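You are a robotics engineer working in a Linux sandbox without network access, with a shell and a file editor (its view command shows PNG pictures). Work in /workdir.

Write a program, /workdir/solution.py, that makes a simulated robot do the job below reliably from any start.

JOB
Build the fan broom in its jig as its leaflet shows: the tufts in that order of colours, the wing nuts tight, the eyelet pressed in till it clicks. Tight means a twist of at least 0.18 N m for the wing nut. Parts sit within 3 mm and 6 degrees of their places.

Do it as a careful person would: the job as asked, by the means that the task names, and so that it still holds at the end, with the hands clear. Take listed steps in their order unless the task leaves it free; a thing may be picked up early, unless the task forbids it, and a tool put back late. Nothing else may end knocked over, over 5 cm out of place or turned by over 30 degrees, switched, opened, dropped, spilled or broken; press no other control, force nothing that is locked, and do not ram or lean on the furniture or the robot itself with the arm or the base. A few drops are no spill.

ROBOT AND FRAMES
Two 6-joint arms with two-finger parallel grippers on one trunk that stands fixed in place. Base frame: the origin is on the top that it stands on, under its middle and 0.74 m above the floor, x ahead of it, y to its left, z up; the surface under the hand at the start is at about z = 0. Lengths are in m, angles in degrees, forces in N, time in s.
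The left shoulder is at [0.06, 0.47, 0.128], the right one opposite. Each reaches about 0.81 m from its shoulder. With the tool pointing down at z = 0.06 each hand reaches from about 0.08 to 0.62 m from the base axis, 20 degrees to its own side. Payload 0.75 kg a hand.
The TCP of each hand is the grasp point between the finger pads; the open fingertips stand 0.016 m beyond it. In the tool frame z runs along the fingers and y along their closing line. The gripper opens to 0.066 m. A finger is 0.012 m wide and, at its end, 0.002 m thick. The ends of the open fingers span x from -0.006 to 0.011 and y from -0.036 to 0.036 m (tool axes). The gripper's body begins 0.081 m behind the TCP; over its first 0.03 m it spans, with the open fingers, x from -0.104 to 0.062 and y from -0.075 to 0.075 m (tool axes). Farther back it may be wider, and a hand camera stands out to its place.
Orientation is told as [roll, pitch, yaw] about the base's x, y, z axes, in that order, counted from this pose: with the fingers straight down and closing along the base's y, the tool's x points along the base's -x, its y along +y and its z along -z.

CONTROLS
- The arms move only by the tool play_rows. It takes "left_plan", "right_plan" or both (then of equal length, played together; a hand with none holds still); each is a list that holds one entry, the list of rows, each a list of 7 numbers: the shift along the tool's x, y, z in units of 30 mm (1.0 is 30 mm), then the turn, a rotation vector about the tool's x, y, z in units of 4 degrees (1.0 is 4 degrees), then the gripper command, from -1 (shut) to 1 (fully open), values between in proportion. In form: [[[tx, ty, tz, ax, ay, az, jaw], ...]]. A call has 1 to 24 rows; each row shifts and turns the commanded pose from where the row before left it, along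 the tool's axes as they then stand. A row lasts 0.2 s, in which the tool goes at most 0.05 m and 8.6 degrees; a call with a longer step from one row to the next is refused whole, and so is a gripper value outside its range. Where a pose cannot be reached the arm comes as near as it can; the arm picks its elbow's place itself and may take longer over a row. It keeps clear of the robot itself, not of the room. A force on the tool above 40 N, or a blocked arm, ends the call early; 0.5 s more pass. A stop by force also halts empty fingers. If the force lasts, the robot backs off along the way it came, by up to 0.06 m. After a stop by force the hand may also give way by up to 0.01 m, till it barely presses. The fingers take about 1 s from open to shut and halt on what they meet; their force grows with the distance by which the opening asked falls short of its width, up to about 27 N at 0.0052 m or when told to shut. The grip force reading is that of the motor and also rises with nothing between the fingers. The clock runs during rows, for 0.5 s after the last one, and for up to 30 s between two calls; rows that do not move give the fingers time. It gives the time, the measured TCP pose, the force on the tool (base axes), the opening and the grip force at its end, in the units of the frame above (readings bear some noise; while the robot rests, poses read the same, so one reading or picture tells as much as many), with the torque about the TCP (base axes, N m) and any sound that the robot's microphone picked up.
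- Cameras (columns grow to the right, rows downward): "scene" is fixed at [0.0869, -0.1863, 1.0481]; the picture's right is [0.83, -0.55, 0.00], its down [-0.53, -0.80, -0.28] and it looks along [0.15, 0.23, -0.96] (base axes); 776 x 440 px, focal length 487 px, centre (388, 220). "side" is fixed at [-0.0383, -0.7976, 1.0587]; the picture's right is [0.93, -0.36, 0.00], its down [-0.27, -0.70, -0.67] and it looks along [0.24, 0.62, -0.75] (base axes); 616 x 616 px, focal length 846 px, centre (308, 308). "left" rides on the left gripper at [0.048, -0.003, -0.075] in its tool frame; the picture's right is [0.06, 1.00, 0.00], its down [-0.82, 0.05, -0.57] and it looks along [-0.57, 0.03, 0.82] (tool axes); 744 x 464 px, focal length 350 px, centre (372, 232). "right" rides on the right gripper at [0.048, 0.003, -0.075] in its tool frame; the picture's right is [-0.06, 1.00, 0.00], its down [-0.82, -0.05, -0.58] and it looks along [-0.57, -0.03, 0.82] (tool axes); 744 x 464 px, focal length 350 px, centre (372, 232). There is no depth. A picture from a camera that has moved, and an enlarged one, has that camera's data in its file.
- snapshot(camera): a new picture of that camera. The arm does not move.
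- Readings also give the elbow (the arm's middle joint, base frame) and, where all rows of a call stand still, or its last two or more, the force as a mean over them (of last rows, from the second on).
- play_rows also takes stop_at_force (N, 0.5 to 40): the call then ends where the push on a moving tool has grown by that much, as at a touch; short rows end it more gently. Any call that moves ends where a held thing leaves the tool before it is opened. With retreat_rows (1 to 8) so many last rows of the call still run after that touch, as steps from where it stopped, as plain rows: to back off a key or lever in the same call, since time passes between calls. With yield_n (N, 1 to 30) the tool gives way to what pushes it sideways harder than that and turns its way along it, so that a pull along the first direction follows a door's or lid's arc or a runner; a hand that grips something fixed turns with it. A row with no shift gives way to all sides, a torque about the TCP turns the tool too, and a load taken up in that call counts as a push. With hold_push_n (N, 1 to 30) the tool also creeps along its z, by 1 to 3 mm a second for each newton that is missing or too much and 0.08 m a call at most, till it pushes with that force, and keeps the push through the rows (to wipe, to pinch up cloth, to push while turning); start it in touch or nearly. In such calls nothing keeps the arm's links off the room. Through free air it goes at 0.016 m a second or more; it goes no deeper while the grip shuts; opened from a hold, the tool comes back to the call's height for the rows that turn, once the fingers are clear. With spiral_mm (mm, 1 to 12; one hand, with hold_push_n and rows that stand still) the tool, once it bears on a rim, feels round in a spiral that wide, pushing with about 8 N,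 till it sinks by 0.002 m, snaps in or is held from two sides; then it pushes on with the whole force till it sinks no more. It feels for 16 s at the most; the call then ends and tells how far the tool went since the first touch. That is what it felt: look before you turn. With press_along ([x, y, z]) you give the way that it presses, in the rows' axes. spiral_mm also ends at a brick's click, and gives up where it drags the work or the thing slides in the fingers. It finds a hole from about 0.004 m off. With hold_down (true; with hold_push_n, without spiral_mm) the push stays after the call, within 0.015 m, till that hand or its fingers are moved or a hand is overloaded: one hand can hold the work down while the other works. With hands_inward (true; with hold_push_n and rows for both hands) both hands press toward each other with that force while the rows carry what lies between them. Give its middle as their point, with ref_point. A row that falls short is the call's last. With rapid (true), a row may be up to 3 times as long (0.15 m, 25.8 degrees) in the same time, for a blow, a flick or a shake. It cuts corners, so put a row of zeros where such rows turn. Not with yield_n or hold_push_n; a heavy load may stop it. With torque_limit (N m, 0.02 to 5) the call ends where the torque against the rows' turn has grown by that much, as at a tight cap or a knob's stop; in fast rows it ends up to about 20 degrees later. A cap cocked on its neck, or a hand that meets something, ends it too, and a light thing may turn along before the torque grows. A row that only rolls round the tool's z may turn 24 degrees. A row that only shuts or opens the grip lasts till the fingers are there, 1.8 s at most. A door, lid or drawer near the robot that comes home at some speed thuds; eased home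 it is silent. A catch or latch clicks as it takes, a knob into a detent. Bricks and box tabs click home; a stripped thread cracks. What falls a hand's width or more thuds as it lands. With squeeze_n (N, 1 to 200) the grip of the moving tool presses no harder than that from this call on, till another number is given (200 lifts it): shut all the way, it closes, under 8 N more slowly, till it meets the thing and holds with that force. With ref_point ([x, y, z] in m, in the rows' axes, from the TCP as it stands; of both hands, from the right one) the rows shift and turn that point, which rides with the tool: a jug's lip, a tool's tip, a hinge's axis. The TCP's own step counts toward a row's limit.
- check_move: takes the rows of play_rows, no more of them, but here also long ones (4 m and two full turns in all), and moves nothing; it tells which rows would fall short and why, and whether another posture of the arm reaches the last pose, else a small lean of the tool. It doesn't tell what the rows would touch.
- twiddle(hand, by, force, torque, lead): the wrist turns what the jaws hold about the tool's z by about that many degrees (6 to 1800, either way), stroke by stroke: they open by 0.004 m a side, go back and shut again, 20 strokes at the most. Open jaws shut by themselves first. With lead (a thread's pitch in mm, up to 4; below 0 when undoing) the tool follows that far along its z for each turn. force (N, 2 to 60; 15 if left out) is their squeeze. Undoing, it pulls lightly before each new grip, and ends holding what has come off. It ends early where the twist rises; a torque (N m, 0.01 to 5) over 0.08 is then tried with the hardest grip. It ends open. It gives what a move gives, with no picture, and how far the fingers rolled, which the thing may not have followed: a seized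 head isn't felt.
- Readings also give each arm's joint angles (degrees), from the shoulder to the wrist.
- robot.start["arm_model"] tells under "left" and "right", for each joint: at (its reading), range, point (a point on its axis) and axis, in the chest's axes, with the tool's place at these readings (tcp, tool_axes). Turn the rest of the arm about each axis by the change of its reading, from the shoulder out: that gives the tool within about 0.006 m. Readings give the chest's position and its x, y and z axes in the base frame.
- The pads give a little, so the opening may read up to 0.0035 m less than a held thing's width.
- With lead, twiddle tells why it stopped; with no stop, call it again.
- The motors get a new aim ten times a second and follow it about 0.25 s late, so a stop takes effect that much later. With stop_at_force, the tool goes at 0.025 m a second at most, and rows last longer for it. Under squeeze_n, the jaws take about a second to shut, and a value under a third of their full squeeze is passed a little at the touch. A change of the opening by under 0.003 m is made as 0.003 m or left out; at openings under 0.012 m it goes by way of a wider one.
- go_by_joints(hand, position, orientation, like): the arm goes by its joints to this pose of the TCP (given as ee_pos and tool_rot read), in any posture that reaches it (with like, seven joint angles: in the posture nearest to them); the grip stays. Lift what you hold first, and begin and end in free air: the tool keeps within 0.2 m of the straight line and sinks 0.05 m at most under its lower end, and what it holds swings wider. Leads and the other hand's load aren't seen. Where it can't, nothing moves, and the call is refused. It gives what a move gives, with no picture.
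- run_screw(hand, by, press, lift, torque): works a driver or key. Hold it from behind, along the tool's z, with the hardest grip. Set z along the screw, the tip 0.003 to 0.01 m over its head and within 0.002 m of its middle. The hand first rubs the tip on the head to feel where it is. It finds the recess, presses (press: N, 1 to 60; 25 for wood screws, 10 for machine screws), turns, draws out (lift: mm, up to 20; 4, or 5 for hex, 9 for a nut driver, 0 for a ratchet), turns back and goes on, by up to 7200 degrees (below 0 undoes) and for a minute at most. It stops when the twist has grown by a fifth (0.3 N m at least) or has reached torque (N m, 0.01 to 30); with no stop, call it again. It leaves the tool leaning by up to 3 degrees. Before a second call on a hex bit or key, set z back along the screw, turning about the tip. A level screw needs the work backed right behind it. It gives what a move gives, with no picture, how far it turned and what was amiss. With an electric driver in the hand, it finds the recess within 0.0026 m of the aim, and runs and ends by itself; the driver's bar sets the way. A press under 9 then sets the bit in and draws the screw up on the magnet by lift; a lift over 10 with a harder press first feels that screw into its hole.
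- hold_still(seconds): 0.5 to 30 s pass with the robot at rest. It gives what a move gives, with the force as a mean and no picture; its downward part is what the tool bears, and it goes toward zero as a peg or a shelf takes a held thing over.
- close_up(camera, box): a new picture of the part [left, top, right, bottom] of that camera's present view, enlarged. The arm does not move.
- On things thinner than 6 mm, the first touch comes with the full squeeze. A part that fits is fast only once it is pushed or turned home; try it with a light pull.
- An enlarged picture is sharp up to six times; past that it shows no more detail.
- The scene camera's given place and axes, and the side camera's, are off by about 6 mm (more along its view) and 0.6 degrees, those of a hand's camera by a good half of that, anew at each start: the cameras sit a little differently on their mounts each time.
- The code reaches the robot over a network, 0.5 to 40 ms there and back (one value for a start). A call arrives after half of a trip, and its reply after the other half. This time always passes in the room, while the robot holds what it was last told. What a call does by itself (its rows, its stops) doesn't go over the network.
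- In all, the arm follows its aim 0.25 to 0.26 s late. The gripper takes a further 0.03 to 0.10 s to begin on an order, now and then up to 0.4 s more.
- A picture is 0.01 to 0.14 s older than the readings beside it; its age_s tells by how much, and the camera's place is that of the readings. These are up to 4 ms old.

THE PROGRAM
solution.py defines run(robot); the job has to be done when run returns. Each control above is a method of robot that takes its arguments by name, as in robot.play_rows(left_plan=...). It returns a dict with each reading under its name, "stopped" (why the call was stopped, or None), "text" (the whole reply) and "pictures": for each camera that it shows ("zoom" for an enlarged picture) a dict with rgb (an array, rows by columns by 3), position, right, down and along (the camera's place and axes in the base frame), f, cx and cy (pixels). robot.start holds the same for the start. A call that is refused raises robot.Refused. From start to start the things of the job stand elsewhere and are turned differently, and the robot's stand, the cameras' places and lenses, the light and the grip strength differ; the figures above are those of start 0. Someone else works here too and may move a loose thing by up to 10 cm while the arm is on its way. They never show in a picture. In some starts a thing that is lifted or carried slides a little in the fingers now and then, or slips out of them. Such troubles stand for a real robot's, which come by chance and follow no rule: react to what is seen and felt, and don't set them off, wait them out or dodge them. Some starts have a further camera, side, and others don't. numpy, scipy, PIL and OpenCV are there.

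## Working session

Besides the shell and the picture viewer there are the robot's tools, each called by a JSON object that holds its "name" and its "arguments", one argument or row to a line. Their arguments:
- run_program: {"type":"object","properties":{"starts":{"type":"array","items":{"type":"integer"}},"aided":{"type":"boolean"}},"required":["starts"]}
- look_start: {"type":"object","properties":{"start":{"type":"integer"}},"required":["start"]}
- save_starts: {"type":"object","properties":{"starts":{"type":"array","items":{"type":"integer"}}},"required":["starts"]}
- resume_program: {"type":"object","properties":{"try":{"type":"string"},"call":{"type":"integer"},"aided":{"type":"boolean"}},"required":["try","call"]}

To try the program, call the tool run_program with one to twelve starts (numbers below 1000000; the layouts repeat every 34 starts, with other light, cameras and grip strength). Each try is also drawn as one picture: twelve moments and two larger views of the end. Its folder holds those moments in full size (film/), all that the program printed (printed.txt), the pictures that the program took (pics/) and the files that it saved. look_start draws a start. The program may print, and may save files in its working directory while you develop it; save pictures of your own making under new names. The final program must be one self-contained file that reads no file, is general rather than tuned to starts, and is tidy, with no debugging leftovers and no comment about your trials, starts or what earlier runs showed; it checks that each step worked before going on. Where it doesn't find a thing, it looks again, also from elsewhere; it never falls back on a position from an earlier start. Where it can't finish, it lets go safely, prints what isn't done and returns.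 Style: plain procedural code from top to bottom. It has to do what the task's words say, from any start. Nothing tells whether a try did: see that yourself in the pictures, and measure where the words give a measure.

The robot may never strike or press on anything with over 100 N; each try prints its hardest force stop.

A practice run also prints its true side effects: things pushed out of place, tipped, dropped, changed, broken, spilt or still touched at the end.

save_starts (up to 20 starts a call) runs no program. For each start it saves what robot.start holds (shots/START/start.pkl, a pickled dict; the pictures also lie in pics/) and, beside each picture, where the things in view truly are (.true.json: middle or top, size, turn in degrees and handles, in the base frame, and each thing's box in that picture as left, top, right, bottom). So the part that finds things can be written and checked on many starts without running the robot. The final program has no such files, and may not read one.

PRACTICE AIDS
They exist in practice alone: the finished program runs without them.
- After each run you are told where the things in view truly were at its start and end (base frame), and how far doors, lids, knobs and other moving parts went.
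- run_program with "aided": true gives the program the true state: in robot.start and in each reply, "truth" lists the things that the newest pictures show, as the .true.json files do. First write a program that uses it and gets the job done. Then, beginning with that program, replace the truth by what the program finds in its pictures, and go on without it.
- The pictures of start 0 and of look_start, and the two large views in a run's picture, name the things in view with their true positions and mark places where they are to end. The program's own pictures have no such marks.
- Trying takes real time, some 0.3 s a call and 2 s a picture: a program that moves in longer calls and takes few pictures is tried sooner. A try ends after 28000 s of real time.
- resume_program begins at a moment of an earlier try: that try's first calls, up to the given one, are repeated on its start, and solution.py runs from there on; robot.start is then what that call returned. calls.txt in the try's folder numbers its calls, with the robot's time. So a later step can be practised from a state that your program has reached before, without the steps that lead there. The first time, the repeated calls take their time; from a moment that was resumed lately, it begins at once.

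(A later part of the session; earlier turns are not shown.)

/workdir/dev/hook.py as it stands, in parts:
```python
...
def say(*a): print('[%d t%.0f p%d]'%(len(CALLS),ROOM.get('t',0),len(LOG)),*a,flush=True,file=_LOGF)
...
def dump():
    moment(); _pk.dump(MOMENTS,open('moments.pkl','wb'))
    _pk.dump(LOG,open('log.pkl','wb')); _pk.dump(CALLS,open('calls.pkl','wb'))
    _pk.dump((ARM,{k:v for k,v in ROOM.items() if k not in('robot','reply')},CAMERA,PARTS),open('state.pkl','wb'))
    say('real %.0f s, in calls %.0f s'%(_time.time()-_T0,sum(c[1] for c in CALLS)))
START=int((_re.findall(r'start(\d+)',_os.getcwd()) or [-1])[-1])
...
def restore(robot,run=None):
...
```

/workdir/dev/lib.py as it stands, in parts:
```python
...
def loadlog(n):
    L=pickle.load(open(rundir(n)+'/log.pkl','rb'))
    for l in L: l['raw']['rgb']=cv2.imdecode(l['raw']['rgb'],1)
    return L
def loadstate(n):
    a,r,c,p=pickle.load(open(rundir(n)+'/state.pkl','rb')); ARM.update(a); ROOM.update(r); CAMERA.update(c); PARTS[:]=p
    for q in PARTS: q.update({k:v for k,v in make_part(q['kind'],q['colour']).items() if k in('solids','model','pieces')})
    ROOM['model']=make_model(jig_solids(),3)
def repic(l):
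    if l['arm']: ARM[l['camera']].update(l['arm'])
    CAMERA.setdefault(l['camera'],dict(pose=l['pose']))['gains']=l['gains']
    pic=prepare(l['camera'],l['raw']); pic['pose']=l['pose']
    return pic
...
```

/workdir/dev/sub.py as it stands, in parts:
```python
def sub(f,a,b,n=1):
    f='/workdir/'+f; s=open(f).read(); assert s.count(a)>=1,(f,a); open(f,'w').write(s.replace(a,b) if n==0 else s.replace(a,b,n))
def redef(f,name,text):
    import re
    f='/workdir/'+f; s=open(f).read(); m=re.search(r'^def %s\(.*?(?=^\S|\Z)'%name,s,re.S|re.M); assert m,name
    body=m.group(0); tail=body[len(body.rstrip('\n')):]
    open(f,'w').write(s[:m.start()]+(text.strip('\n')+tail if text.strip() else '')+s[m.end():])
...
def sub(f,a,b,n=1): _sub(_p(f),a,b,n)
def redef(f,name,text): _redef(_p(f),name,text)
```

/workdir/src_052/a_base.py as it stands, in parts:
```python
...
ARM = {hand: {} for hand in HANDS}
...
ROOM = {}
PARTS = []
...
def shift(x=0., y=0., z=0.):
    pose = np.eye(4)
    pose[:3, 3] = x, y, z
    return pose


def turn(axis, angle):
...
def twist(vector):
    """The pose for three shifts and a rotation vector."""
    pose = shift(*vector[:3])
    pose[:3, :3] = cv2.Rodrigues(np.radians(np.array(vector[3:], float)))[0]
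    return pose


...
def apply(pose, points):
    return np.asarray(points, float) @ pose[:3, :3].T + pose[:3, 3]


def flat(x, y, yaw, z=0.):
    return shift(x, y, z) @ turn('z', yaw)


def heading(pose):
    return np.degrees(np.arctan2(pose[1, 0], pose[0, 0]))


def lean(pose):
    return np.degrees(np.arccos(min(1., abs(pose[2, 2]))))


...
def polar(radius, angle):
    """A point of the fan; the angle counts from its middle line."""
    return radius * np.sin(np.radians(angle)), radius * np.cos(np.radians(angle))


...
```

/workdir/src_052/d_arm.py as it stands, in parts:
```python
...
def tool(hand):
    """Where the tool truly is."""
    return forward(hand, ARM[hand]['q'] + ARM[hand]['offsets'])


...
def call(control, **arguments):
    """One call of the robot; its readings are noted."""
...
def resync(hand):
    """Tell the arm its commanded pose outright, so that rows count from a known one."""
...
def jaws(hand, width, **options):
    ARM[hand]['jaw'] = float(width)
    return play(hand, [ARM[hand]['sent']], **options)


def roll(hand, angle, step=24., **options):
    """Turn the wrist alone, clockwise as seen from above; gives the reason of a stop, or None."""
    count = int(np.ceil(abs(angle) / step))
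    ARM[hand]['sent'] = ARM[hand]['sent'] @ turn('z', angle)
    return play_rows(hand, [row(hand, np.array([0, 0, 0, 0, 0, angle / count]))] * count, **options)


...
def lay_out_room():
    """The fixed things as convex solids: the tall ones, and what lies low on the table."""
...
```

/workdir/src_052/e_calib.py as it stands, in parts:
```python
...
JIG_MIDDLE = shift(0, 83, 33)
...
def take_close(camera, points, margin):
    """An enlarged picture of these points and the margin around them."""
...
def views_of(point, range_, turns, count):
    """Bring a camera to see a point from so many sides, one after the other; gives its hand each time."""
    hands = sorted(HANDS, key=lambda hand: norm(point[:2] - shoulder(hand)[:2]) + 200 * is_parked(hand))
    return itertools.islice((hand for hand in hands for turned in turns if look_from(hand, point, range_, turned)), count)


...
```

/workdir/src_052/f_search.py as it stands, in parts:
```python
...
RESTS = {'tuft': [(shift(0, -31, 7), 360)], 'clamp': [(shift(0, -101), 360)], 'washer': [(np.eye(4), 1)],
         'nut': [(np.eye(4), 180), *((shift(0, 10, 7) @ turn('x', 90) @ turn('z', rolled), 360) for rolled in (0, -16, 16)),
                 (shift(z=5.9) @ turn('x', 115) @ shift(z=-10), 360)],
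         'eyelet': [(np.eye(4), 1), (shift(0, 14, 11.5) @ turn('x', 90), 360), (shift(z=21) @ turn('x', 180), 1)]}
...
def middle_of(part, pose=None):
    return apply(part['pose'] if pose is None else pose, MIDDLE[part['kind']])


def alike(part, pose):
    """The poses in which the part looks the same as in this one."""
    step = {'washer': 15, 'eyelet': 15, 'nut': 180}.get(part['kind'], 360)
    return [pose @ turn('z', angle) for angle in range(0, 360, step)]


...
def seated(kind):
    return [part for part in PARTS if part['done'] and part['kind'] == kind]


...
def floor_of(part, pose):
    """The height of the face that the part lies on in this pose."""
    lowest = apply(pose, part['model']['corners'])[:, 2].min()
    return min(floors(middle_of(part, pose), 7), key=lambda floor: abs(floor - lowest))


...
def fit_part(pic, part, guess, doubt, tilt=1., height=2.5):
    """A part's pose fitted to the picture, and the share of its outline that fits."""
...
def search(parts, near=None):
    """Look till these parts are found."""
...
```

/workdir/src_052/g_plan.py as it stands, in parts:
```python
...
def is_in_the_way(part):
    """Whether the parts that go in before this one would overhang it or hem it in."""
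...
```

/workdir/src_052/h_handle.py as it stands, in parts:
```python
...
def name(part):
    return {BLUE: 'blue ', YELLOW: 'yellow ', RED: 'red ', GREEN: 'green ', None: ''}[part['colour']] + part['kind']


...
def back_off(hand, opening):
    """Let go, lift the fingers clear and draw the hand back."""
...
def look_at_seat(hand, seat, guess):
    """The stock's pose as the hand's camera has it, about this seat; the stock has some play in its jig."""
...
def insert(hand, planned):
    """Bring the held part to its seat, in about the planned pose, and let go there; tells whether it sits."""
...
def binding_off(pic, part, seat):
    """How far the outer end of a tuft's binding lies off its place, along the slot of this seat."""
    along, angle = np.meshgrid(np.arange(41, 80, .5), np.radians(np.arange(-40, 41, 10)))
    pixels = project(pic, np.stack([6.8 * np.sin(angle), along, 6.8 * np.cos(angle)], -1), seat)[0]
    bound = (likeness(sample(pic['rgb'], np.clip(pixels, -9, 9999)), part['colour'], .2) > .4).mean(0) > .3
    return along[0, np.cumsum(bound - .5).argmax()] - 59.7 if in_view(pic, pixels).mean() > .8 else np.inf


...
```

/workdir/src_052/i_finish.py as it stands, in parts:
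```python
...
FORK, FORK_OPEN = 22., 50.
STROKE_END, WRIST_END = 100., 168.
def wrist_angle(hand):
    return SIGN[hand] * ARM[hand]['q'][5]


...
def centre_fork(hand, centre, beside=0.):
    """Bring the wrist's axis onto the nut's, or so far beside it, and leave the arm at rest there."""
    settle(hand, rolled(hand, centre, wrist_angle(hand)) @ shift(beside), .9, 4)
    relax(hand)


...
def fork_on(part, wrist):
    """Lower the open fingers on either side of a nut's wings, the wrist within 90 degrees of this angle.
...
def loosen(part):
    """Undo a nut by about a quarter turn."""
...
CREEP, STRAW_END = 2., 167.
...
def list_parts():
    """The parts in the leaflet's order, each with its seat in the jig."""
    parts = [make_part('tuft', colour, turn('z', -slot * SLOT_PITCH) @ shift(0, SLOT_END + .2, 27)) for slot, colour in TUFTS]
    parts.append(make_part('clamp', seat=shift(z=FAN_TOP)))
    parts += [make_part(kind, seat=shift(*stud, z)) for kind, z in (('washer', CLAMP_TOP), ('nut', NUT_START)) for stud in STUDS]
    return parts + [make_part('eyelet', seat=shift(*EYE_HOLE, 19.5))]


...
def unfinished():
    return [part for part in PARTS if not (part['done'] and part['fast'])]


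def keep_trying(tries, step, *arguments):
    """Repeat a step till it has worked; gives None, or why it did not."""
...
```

View /workdir/viz/show.png

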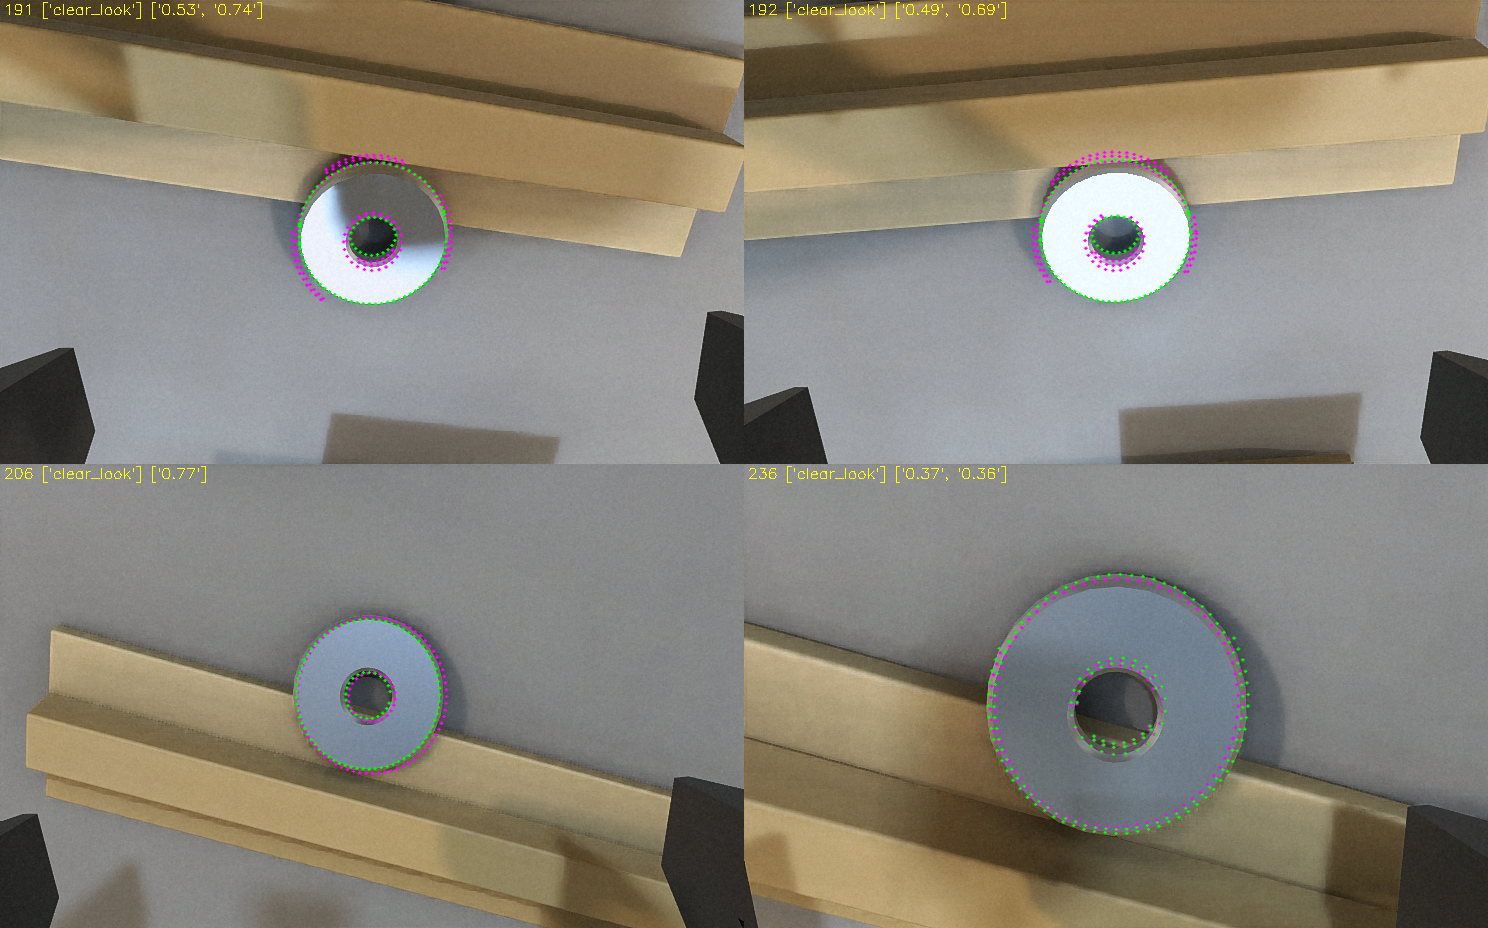

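```bash
cd /workdir; cat > /tmp/e1.py <<'E'
import sys; sys.path.insert(0,'/workdir/dev')
from sub import sub, redef
redef('f_search','levelled','''def rest_near(part, pose):
    """The pose with the height and lean of the rest that it is near, or None."""
    floor = floor_of(part, pose)
    for (rest, _), same in itertools.product(RESTS[part['kind']], alike(part, pose)):
        place = same @ inv(rest)
        if place[2, 2] > .991 and -8 < place[2, 3] - floor < 6:
            return flat(*(middle_of(part, pose)[:2]), heading(place), floor) @ rest


def levelled(part, pose):
    """The rest that the pose is near; else the part leans on something, perhaps with its low side on the floor."""
    rest, height = rest_near(part, pose), apply(pose, part['model']['corners'])[:, 2].min() - floor_of(part, pose)
    return shift(z=-height * (height < 3)) @ pose if rest is None else rest


def refit(pic, part, doubts, tilt):
    """The best fit of a part about its known pose, as (pose, share). How one leans on something is known only roughly."""
    middle, leaning = shift(*middle_of(part)), rest_near(part, part['pose']) is None
    tips = [(0, 0)] + [polar(10, angle) for angle in range(0, 360, 60) if leaning]
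    guesses = [middle @ twist([0, 0, 0, *tip, 0]) @ inv(middle) @ part['pose'] for tip in tips]
    return max((fit_part(pic, part, guess, doubt, max(tilt, 3 * leaning)) for guess in guesses for doubt in doubts),
               key=lambda fit: fit[1])
''')
sub('h_handle','''        unmoved, share = fit_part(pic, part, part['pose'], 2.5, 3)
        pose = unmoved if share > max(.7, score - .25) else pose if score > .9 else None
''','''        unmoved, share = refit(pic, part, [2.5], 3)
        pose = unmoved if share > max(.7, score - .25) else pose if score > .9 else unmoved if share > .6 else None
''')
sub('h_handle','''    pose, share = max((fit_part(pic, part, part['pose'], doubt) for doubt in (2, 4)), key=lambda fit: fit[1])
''','''    pose, share = refit(pic, part, (2, 4), 1)
''')
redef('i_finish','loosen','''def loosen(part):
    """Undo a nut by about a turn."""
    part['fast'] = False
    hand, centre = fork_on(part, 75)
    for step in (5, 9, 9):
        centre_fork(hand, centre)
        jaws(hand, FORK)
        roll(hand, -30, 9)
        centre_fork(hand, centre, -2.5)
        roll(hand, -STROKE_END - max(wrist_angle(hand), -40), step)
        roll(hand, 20)
        jaws(hand, FORK_OPEN)
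        roll(hand, 180)
    back_off(hand, FORK_OPEN)
''')
redef('i_finish','stray_tufts','''def tuft_views(tufts, offs):
    """Views of the whole fan from three sides, then of each tuft that has not been seen; gives the hand each time."""
    yield from views_of(apply(ROOM['jig'], (0, 130, 30)), 200, (0, 70, -70), 3)
    for k, part in enumerate(tufts):
        for hand in views_of(apply(ROOM['jig'] @ part['seat'], (0, 60, 0)), 170, (0, 70, -70), 2 * int(offs[k] == np.inf)):
            yield hand


def stray_tufts():
    """The tufts that lie off the ends of their slots as seen from every side; each notes by how much."""
    tufts = seated('tuft')
    offs = np.full(len(tufts), np.inf)
    for hand in tuft_views(tufts, offs):
        jig = look_at_seat(hand, JIG_MIDDLE, ROOM['jig'])
        pic = take_close(hand, np.array([apply(jig @ part['seat'], (0, 60, 0)) for part in tufts]), 30)
        seen = np.array([binding_off(pic, part, jig @ part['seat']) for part in tufts])
        seen -= np.clip(np.median(seen), -2.2, -.4)
        np.copyto(offs, seen, where=np.abs(seen) < np.abs(offs))
        if np.abs(offs).max() < CREEP:
            break
    for part, off in zip(tufts, offs):
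        part['off'] = off
    allowed = CREEP + .5 * any(nut['fast'] for nut in seated('nut'))
    return [part for part in tufts if (allowed <= part['off'] < np.inf or part['off'] < -4) and part['pushes'] < 4]
''')
E
cat dev/sub.py; python3 /tmp/e1.py; cat exp/drop.py; cat dev/lib.py | sed -n 30,60p; cat src/a_base.py
```

```text
def sub(f,a,b,n=1):
    f='/workdir/'+f; s=open(f).read(); assert s.count(a)>=1,(f,a); open(f,'w').write(s.replace(a,b) if n==0 else s.replace(a,b,n))
def redef(f,name,text):
    import re
    f='/workdir/'+f; s=open(f).read(); m=re.search(r'^def %s\(.*?(?=^\S|\Z)'%name,s,re.S|re.M); assert m,name
    body=m.group(0); tail=body[len(body.rstrip('\n')):]
    open(f,'w').write(s[:m.start()]+(text.strip('\n')+tail if text.strip() else '')+s[m.end():])
_sub,_redef=sub,redef
def _p(f): return f if '/' in f else 'src/%s.py'%f
def sub(f,a,b,n=1): _sub(_p(f),a,b,n)
def redef(f,name,text): _redef(_p(f),name,text)

# deliberate drops over the jig
import random
def drop_test(part,places,n):
    rnd=random.Random(START*7+len(CALLS))
    _ins=insert
    st=dict(n=0)
    def fake(hand,planned):
        if st['n']>=n: return _ins(hand,planned)
        st['n']+=1; arm=ARM[hand]
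        for _ in range(200):
            x,y=places(rnd); yaw=rnd.uniform(-60,60)
            m=middle_of(part,tool(hand)@arm['held']); tgt=apply(ROOM['jig'],(x,y,rnd.uniform(70,90)))
            g=shift(*tgt)@turn('z',yaw)@shift(*-m)@tool(hand)
            if joints_for(hand,g) is not None and is_free(hand,g,8): break
        else: say('no drop place'); return _ins(hand,planned)
        travel(hand,g); jaws(hand,FULL_OPEN); call('hold_still',seconds=1.5); call('snapshot',camera='scene')
        say('DROPPED TROUBLE drop',st['n'],round(x),round(y))
        raise Trouble('dropped')
    globals()['insert']=fake
    r=keep_trying(4*n+4,lambda: bring(part))
    globals()['insert']=_ins
    say('DROPTEST',name(part),r,st['n'])
    return r
_adv2=advance
def advance(part):
    i=[q is part for q in PARTS].index(True)
    if i in DROPS and not part['done']:
        places,n=DROPS.pop(i)
        r=drop_test(part,places,n)
        if r: raise Cap()
        if not DROPS and START in DROPPERS: raise Cap()
        return True
    return _adv2(part)
fan=lambda r:(r.uniform(-90,90),r.uniform(100,220))
mid=lambda r:(r.uniform(-100,100),r.uniform(-40,140))
DROPPERS=(4,9,18,27,31)
DROPS={7:(mid,1),8:(mid,2),10:(mid,3),11:(mid,3)} if START in DROPPERS else {}
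_build=build
def build():
    r=_build()
    if not r:
        for nut in seated('nut'):
            say('SECOND PASS'); say('again',tighten(nut))
    return r
CAP_REAL=5000
    pic=prepare(l['camera'],l['raw']); pic['pose']=l['pose']
    return pic
COLS=dict(red=RED,yellow=YELLOW,green=GREEN,blue=BLUE)
def tpose(t):
    n=t['name'].split()[-1]; x,y,z=np.array(t['centre'])*1000; a=t['yaw']
    if n=='nut': return flat(x,y,a,7)@turn('x',90)@shift(z=-10) if t['tilt']>45 else flat(x,y,a,z-10)
    if n=='washer': return flat(x,y,0,12)
    if n=='eyelet': return flat(x,y,0,0)
    if n=='bar': return flat(x,y,a+90)@shift(0,-86)
    return flat(x,y,a+90,7)@shift(0,-83.5)
def true_parts(s):
    out=[]
    for t in truth(s%34):
        n=t['name'].split()[-1]
        if n in('nut','washer','eyelet','bar','tuft'):
            p=dict(_PT.setdefault((n,t['name']),None) or make_part({'bar':'clamp'}.get(n,n),COLS.get(t['name'].split()[0]))); _PT[n,t['name']]=dict(p); p['pose']=tpose(t); out.append(p)
    return out
_PT={}
def say(*a): print(*a)
def scatter(series,w=300,h=240,title='',lim=None):
    im=np.full((h,w,3),255,np.uint8); X=np.concatenate([s[0] for s in series]); Y=np.concatenate([s[1] for s in series])
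    x0,x1,y0,y1=lim or (X.min(),X.max()+1e-9,Y.min(),Y.max()+1e-9)
    f=lambda x,y:(int(8+(x-x0)/(x1-x0)*(w-16)),int(h-8-(y-y0)/(y1-y0)*(h-16)))
    cv2.line(im,f(x0,0),f(x1,0),(200,200,200)); cv2.line(im,f(0,y0),f(0,y1),(200,200,200))
    for (xs,ys),c in zip(series,[(220,0,0),(0,150,0),(0,0,220),(0,0,0),(200,120,0),(150,0,150)]*5):
        for x,y in zip(xs,ys): cv2.circle(im,f(x,y),2,c,-1)
    cv2.putText(im,title+' x%.2f..%.2f y%.2f..%.2f'%(x0,x1,y0,y1),(2,10),0,.35,(0,0,0)); cv2.rectangle(im,(0,0),(w-1,h-1),(0,0,0))
    return im
_MOM={}
def at_moment(run,l):
    if run not in _MOM: _MOM[run]=list(pickle.load(open(rundir(run)+'/moments.pkl','rb')).values())
"""Builds the fan broom in its jig. Lengths are in mm, angles in degrees, poses are 4 x 4 matrices."""
import itertools

import cv2
import numpy as np
from numpy.linalg import inv, norm
from scipy.optimize import least_squares
from scipy.spatial import ConvexHull
from scipy.spatial.transform import Rotation

HANDS = ('left', 'right')
ARM = {hand: {} for hand in HANDS}
CAMERA = {}
ROOM = {}
PARTS = []


class Trouble(Exception):
    """A step that did not work."""


# ---------------------------------------------------------------- geometry

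def shift(x=0., y=0., z=0.):
    pose = np.eye(4)
    pose[:3, 3] = x, y, z
    return pose


def turn(axis, angle):
    i, j = {'x': (1, 2), 'y': (2, 0), 'z': (0, 1)}[axis]
    pose = np.eye(4)
    pose[i, i] = pose[j, j] = np.cos(np.radians(angle))
    pose[j, i] = np.sin(np.radians(angle))
    pose[i, j] = -pose[j, i]
    return pose


def twist(vector):
    """The pose for three shifts and a rotation vector."""
    pose = shift(*vector[:3])
    pose[:3, :3] = cv2.Rodrigues(np.radians(np.array(vector[3:], float)))[0]
    return pose


def untwist(pose):
    return np.r_[pose[:3, 3], Rotation.from_matrix(pose[:3, :3]).as_rotvec(degrees=True)]


def apply(pose, points):
    return np.asarray(points, float) @ pose[:3, :3].T + pose[:3, 3]


def flat(x, y, yaw, z=0.):
    return shift(x, y, z) @ turn('z', yaw)


def heading(pose):
    return np.degrees(np.arctan2(pose[1, 0], pose[0, 0]))


def lean(pose):
    return np.degrees(np.arccos(min(1., abs(pose[2, 2]))))


def wrap(angle, period=360.):
    return (angle + period / 2) % period - period / 2


def apart(first, second):
    return norm(first[:2, 3] - second[:2, 3])


def polar(radius, angle):
    """A point of the fan; the angle counts from its middle line."""
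    return radius * np.sin(np.radians(angle)), radius * np.cos(np.radians(angle))


def pointing(yaw, pitch=0., roll=0.):
    """The tool pointing down; a positive pitch leans it away from its camera."""
    return turn('z', yaw) @ turn('y', pitch) @ turn('x', roll) @ turn('y', 180)
```

```bash
cd /workdir; cat > /tmp/a.py <<'E'
run=(52,102); L=loadlog(run); loadstate(run); lay_out_room()
part=[p for p in PARTS if p['kind']=='washer' and not p['done']][0]
for i in (191,192,206,235,236):
    l=L[i]; pic=repic(l); g=l['fits'][-1]['guess']; part['pose']=levelled(part,g)
    for d,t in (([2.5],3),((2,4),1)):
        pose,share=refit(pic,part,d,t); lv=levelled(part,pose)
        print(i,middle_of(part).round(1),round(lean(g)),'->',middle_of(part,pose).round(1),pose[:3,2].round(2),round(share,2),middle_of(part,lv).round(1))
E
dev/py < /tmp/a.py; grep -n "^1227\|^ *1227" runs/052_start129/calls.txt; sed -n 1225,1231p runs/052_start129/calls.txt | cut -c1-150
```

```text
191 [ 442.1 -194.     3.1] 10 -> [ 440.9 -194.5    0.7] [-0.17  0.06  0.98] 0.78 [ 440.9 -194.5    3.2]
191 [ 442.1 -194.     3.1] 10 -> [ 441.1 -194.8    1.2] [-0.16 -0.03  0.99] 0.8 [ 441.1 -194.8    3. ]
192 [ 441.5 -194.5    3.2] 10 -> [ 439.5 -194.2   -0.6] [-0.29 -0.01  0.96] 0.81 [ 439.5 -194.2    4.3]
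192 [ 441.5 -194.5    3.2] 10 -> [ 439.5 -194.2   -0.6] [-0.29 -0.01  0.96] 0.82 [ 439.5 -194.2    4.3]
206 [ 441.7 -194.1    4.7] 19 -> [ 443.9 -194.8   -1.7] [-0.3   0.01  0.96] 0.78 [ 443.9 -194.8    4.3]
206 [ 441.7 -194.1    4.7] 19 -> [ 443.7 -194.8   -1.4] [-0.53  0.02  0.85] 0.79 [ 443.7 -194.8    6.6]
235 [ 441.8 -194.2    4.6] 19 -> [ 441.3 -195.     4.3] [-0.16  0.    0.99] 0.83 [ 441.3 -195.     2.9]
235 [ 441.8 -194.2    4.6] 19 -> [ 441.3 -195.     4.3] [-0.16  0.    0.99] 0.82 [ 441.3 -195.     2.9]
236 [ 442.5 -195.     4.9] 21 -> [ 441.1 -195.     4.7] [-0.22  0.    0.98] 0.91 [ 441.1 -195.     3.6]
236 [ 442.5 -195.     4.9] 21 -> [ 441.1 -195.     4.7] [-0.22 -0.    0.98] 0.91 [ 441.1 -195.     3.6]
1227:1227 1259.9 s close_up
1225 1258.4 s snapshot
1226 1259.8 s hold_still
1227 1259.9 s close_up
1228 1264.9 s play_rows
1229 1265.6 s go_by_joints
1230 1266.6 s hold_still
1231 1266.7 s snapshot
```

```bash
cd /workdir; cat > exp/mend.py <<'E'
CAP_REAL=1500
def run(robot):
    PARTS[:]=list_parts(); restore(robot,52)
    for p in seated('nut'): p['fast']=True
    try:
        keep_trying(5,mend_tufts)
        keep_trying(3,advance,unfinished()[0])
        keep_trying(1,mend_tufts)
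    finally: dump()
E
python3 dev/build.py exp/mend.py; cat dev/build.py
```

```text
built 2430 lines
import sys,glob
# usage: build.py final | build.py dev | build.py EXPFILE
src=''.join(open(f).read() for f in sorted(glob.glob('/workdir/src/[a-z]_*.py')))
a=sys.argv[1]
if a!='final':
    src+=open('/workdir/dev/hook.py').read()
    if a!='dev': src+=open(a).read()
    src+='''
_run=run
def run(robot):
    try: _run(robot)
    except Cap: print('capped')
    finally: dump()
'''
open('/workdir/solution.py','w').write(src.rstrip('\n')+'\n')
compile(src,'solution.py','exec'); print('built',src.count('\n'),'lines')
```

{"name": "resume_program", "arguments": {
  "try": "052_start129",
  "call": 1227,
  "aided": true
}}

```text
start 129: the program ran to its end; ended at 1309 s after 36 calls; force stops 0; side effects: br nut0 is still touched; picture: runs/053_start129/film.png
truly, at the start (base frame, m): green bound tuft middle [0.281, 0.274, 0.007], turned -90.0 degrees; red bound tuft middle [0.373, 0.117, 0.007], turned -180.0 degrees; yellow bound tuft middle [0.137, 0.251, 0.007], turned -70.0 degrees; blue bound tuft middle [0.432, 0.295, 0.007], turned -97.0 degrees; yellow bound tuft middle [0.56, 0.337, 0.007], turned 116.0 degrees; red bound tuft middle [0.183, 0.092, 0.007], turned 22.0 degrees; green bound tuft middle [0.343, 0.299, 0.007], turned -86.0 degrees; clamp bar middle [0.508, -0.384, 0.005], turned -14.0 degrees; washer middle [0.461, -0.211, 0.013], turned -95.0 degrees; washer middle [0.46, -0.26, 0.013], turned -90.0 degrees; washer middle [0.46, -0.315, 0.013], turned -90.0 degrees; wing nut middle [0.249, -0.313, 0.007], turned 80.0 degrees; wing nut middle [0.059, -0.231, 0.007], turned 132.0 degrees; wing nut middle [0.158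, 0.005, 0.007], turned 119.0 degrees; hanging eyelet middle [0.133, -0.197, 0.011], turned -169.0 degrees; broom stock middle [0.335, -0.125, 0.033], turned -90.0 degrees
truly, at the end (base frame, m): green bound tuft middle [0.441, 0.007, 0.027], turned -125.0 degrees; red bound tuft middle [0.408, 0.023, 0.027], turned -114.0 degrees; yellow bound tuft middle [0.373, 0.034, 0.027], turned -102.0 degrees; blue bound tuft middle [0.335, 0.038, 0.027], turned -89.0 degrees; yellow bound tuft middle [0.297, 0.034, 0.027], turned -77.0 degrees; red bound tuft middle [0.262, 0.021, 0.027], turned -65.0 degrees; green bound tuft middle [0.229, 0.002, 0.027], turned -52.0 degrees; clamp bar middle [0.336, -0.054, 0.039], turned -90.0 degrees; washer middle [0.419, -0.064, 0.044], turned -22.0 degrees; washer middle [0.253, -0.065, 0.045], turned -149.0 degrees; washer middle [0.336, -0.057, 0.044], turned -120.0 degrees; wing nut middle [0.418, -0.065, 0.055], turned -111.0 degrees; wing nut middle [0.059, -0.231, 0.007], turned 132.0 degrees; wing nut middle [0.158, 0.005, 0.007], turned 119.0 degrees; hanging eyelet middle [0.133, -0.197, 0.011], turned -169.0 degrees; broom stock middle [0.336, -0.125, 0.033], turned -90.0 degrees
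capped
```

```bash
cd /workdir; cut -c1-220 runs/053_start129/log.txt | tail -30
```

```text
[1227 t1260 p0] restored from /workdir/runs/052_start129/moments.pkl
[1231 t1267 p1] look_at_seat ['0.81', '0.82', '0.85'] [ 1.   0.1 -0.3] [ 0.1 -0.6  0.7  0.4  0.8 -0.1]
[1232 t1269 p1] KEYS ['stopped', 'text', '1.53 times; it has an f, cx and cy of its own', 'truth', 'pictures']
[1237 t1273 p3] look_at_seat ['0.85', '0.86', '0.85'] [0.6 1.  0.1] [-0.3 -0.7  0.4  0.2  0.9 -0. ]
[1243 t1281 p5] look_at_seat ['0.91', '0.91', '0.91'] [ 0.4 -0.  -0.3] [-0.1 -0.5  0.7  0.6  0.8  0.2]
[1245 t1284 p6] stray_tufts [-0.2, -0.2, 0.3, -0.7, 0.3, -0.7, inf, -0.7, -0.7, -0.2, -1.2, 0.3, inf, 2.8, -0.2, 0.3, 0.3, inf, 0.3, inf, 2.8] ASTRAY [(6, np.float64(3.2))] cpu 3.5
[1249 t1288 p7] look_at_seat ['0.86', '0.88', '0.81'] [0.5 0.3 0.6] [-0.  -1.1  0.4  0.5  0.9  0.2]
[1251 t1290 p8] look_at_nut foot 45.9 yaw 150 [([419, -65, 55], 150.0, 0, [0.045, 0.065])] cpu 2.2
[1262 t1309 p8] WATCH [(3, [-2, 0], 'r-1.2'), (1, [-2, -1], 'r-1.4'), (0, [-2, -1], 'r-1.0'), (-1, [-2, -1], 'r-0.6'), (-2, [-2, -2], 'r-1.0'), (-3, [-2, -3], 'r-1.3'), ('clamp', [-1, -2], -90.0), ('broom', [1, -1], -90.
[1263 t1309 p8] CAP TROUBLE time
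[1263 t1309 p8] real 1911 s, in calls 71 s
[1263 t1309 p8] real 1911 s, in calls 71 s
```

```bash
cd /workdir; sed -i 's/^    PARTS\[:\]=list_parts(); restore(robot,52)/    global _T0; _T0=_time.time(); PARTS[:]=list_parts(); restore(robot,52)/' exp/mend.py; python3 dev/build.py exp/mend.py; cat exp/mend.py
```

```text
built 2430 lines
CAP_REAL=1500
def run(robot):
    global _T0; _T0=_time.time(); PARTS[:]=list_parts(); restore(robot,52)
    for p in seated('nut'): p['fast']=True
    try:
        keep_trying(5,mend_tufts)
        keep_trying(3,advance,unfinished()[0])
        keep_trying(1,mend_tufts)
    finally: dump()
```

{"name": "resume_program", "arguments": {
  "try": "052_start129",
  "call": 1227,
  "aided": true
}}

```text
start 129: the program ran to its end; ended at 1471 s after 156 calls; force stops 0; side effects: none; picture: runs/054_start129/film.png
truly, at the start (base frame, m): green bound tuft middle [0.281, 0.274, 0.007], turned -90.0 degrees; red bound tuft middle [0.373, 0.117, 0.007], turned -180.0 degrees; yellow bound tuft middle [0.137, 0.251, 0.007], turned -70.0 degrees; blue bound tuft middle [0.432, 0.295, 0.007], turned -97.0 degrees; yellow bound tuft middle [0.56, 0.337, 0.007], turned 116.0 degrees; red bound tuft middle [0.183, 0.092, 0.007], turned 22.0 degrees; green bound tuft middle [0.343, 0.299, 0.007], turned -86.0 degrees; clamp bar middle [0.508, -0.384, 0.005], turned -14.0 degrees; washer middle [0.461, -0.211, 0.013], turned -95.0 degrees; washer middle [0.46, -0.26, 0.013], turned -90.0 degrees; washer middle [0.46, -0.315, 0.013], turned -90.0 degrees; wing nut middle [0.249, -0.313, 0.007], turned 80.0 degrees; wing nut middle [0.059, -0.231, 0.007], turned 132.0 degrees; wing nut middle [0.158, 0.005,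 0.007], turned 119.0 degrees; hanging eyelet middle [0.133, -0.197, 0.011], turned -169.0 degrees; broom stock middle [0.335, -0.125, 0.033], turned -90.0 degrees
truly, at the end (base frame, m): green bound tuft middle [0.44, 0.006, 0.027], turned -125.0 degrees; red bound tuft middle [0.409, 0.025, 0.027], turned -114.0 degrees; yellow bound tuft middle [0.375, 0.035, 0.027], turned -104.0 degrees; blue bound tuft middle [0.337, 0.039, 0.027], turned -91.0 degrees; yellow bound tuft middle [0.299, 0.036, 0.027], turned -78.0 degrees; red bound tuft middle [0.264, 0.024, 0.027], turned -66.0 degrees; green bound tuft middle [0.231, 0.006, 0.027], turned -53.0 degrees; clamp bar middle [0.336, -0.052, 0.038], turned -91.0 degrees; washer middle [0.419, -0.064, 0.044], turned -23.0 degrees; washer middle [0.254, -0.062, 0.044], turned -150.0 degrees; washer middle [0.336, -0.056, 0.044], turned -121.0 degrees; wing nut middle [0.419, -0.064, 0.055], turned 167.0 degrees; wing nut middle [0.059, -0.231, 0.007], turned 132.0 degrees; wing nut middle [0.158, 0.005, 0.007], turned 119.0 degrees; hanging eyelet middle [0.133, -0.197, 0.011], turned -169.0 degrees; broom stock middle [0.335, -0.123, 0.033], turned -91.0 degrees
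```

```bash
cd /workdir; grep -E "stray_tufts|push_in|loosen|tighten [TF]|look_at_nut|TROUBLE|real" runs/054_start129/log.txt | cut -c1-220
```

```text
[1245 t1282 p6] stray_tufts [-0.7, -0.7, 0.3, -1.2, 0.3, -1.2, inf, -0.7, -0.7, -0.2, -1.2, -0.2, inf, 2.8, -0.2, 0.3, 0.3, inf, 0.3, inf, 2.8] ASTRAY [(6, np.float64(3.2))] cpu 2.6
[1251 t1288 p8] look_at_nut foot 45.7 yaw 150 [([419, -65, 55], 150.0, 0, [0.045, 0.065])]
[1262 t1307 p8] WATCH [(3, [-2, 0], 'r-1.2'), (1, [-3, -1], 'r-1.6'), (0, [-3, -1], 'r-1.0'), (-1, [-2, -1], 'r-0.6'), (-2, [-2, -2], 'r-1.0'), (-3, [-2, -3], 'r-1.3'), ('clamp', [-1, -2], -90.0), ('broom', [1, -1], -90.
[1263 t1309 p8] WATCH [('clamp', [-1, -1], -90.0)] ['play_rows', 'roll', 'loosen']
[1270 t1317 p8] WATCH [(3, [-4, 1], 'r-1.5'), (2, [-3, 0], 'r-1.2'), (-1, [-3, -2], 'r-1.3'), ('clamp', [-3, -1], -90.0), ('broom', [0, -1], -90.0)] ['play_rows', 'roll', 'loosen']
[1290 t1342 p8] WATCH [('clamp', [-2, -1], -90.0)] ['play_rows', 'roll', 'loosen']
[1297 t1349 p8] loosen ([420, -63, 56], 150, 0) [([417, -64, 56], -81.0, 0, [0.046, 0.066])] cpu 2.2
[1307 t1366 p8] push_in 3.2 w 65.5
[1319 t1378 p12] stray_tufts [0.3, 0.3, 0.8, -0.2, inf, 0.3, inf, -0.7, -0.2, -0.2, -0.7, -0.2, inf, -1.2]
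[1327 t1389 p14] look_at_nut foot 47.9 yaw 99 [([417, -64, 56], -81.0, 0, [0.046, 0.066])] cpu 2.6
[1371 t1457 p16] look_at_nut foot 45.7 yaw 166 [([419, -64, 55], 167.0, 0, [0.045, 0.065])]
[1371 t1457 p16] tighten True cpu 4.5
[1383 t1471 p20] stray_tufts [-0.7, -0.7, 0.3, -0.7, 0.8, -0.7, inf, -0.7, -0.7, -0.2, -1.2, 0.3, inf, -0.2]
[1383 t1471 p20] real 413 s, in calls 400 s
[1383 t1471 p20] real 413 s, in calls 400 s
```

```bash
cd /workdir; cat > exp/slip.py <<'E'
import random
CAP_REAL=3300
RND=random.Random(START*13+1); SLIP=dict(left=None,count={})
_close_on=close_on
def close_on(hand,goal,hold):
    ok=_close_on(hand,goal,hold); p=SLIP['part']; n=SLIP['count'].get(id(p),0)
    chance,most={'tuft':(.25,1),'clamp':(.5,1),'washer':(.8,2),'nut':(.5,1),'eyelet':(.8,2)}[p['kind']]
    SLIP['left']=RND.choice([2,3,3,4]+list(range(4,22))) if ok and n<most and RND.random()<chance else None
    return ok
_play_rows=play_rows
def play_rows(hand,rows,**o):
    arm=ARM[hand]
    if arm['part'] is None or SLIP['left'] is None or not any(abs(v)>1e-6 for r in rows for v in r[:6]): return _play_rows(hand,rows,**o)
    if SLIP['left']>len(rows):
        SLIP['left']-=len(rows); return _play_rows(hand,rows,**o)
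    k=SLIP['left']-1; SLIP['left']=None; p=arm['part']; SLIP['count'][id(p)]=SLIP['count'].get(id(p),0)+1
    w=min(66,arm['width']+8)/33-1
    rs=rows[:k]+[r[:6]+[w] for r in (rows[k:k+2]+[[0.]*7])[:2]]
    for f in range(0,len(rs),24): call('play_rows',**{hand+'_plan':[rs[f:f+24]]})
    arm['jaw']=arm['width']; resync(hand)
    say('DROPPED TROUBLE drop',name(p),'at',apply(inv(ROOM['jig']),middle_of(p,tool(hand)@arm['held'])).round())
    arm['width']=0.
    return 'the held thing left the tool'
_is_holding=is_holding
def build():
    search(PARTS)
    todo=PARTS if START%3==0 else PARTS[7:]
    for part in todo:
        SLIP['part']=part
        if START%3==0 and is_in_the_way(part): keep_trying(5,bring,part,True)
    for part in todo:
        SLIP['part']=part; t=ROOM['t']
        if _time.time()-_T0>CAP_REAL: break
        r=keep_trying(9,bring,part)
        say('RESULT',name(part),'drops',SLIP['count'].get(id(part),0),'%.0f s'%(ROOM['t']-t),r or 'ok')
        if r and part['kind'] in('tuft','clamp'): break
    return 'test'
E
grep -n "def recover" -A12 src/h_handle.py; python3 dev/build.py exp/slip.py
```

```text
184:def recover():
185-    """After a trouble, put down what a hand still holds, or note where it fell."""
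186-    for hand in HANDS:
187-        arm, part = ARM[hand], ARM[hand]['part']
188-        if part is not None:
189-            jaws(hand, 0)
190-            if is_holding(hand):
191-                put_aside(hand)
192-            else:
193-                part.update(last=middle_of(part, tool(hand) @ arm['held']), pose=None)
194-                arm.update(load=np.zeros((0, 4)), part=None)
195-
196-
built 2458 lines
```

```bash
cd /workdir; python3 - <<'E'
s=open('exp/slip.py').read()
s=s.replace("    arm['width']=0.\n","    jaws(hand,0)\n")
open('exp/slip.py','w').write(s)
E
python3 dev/build.py exp/slip.py
```

```text
built 2458 lines
```

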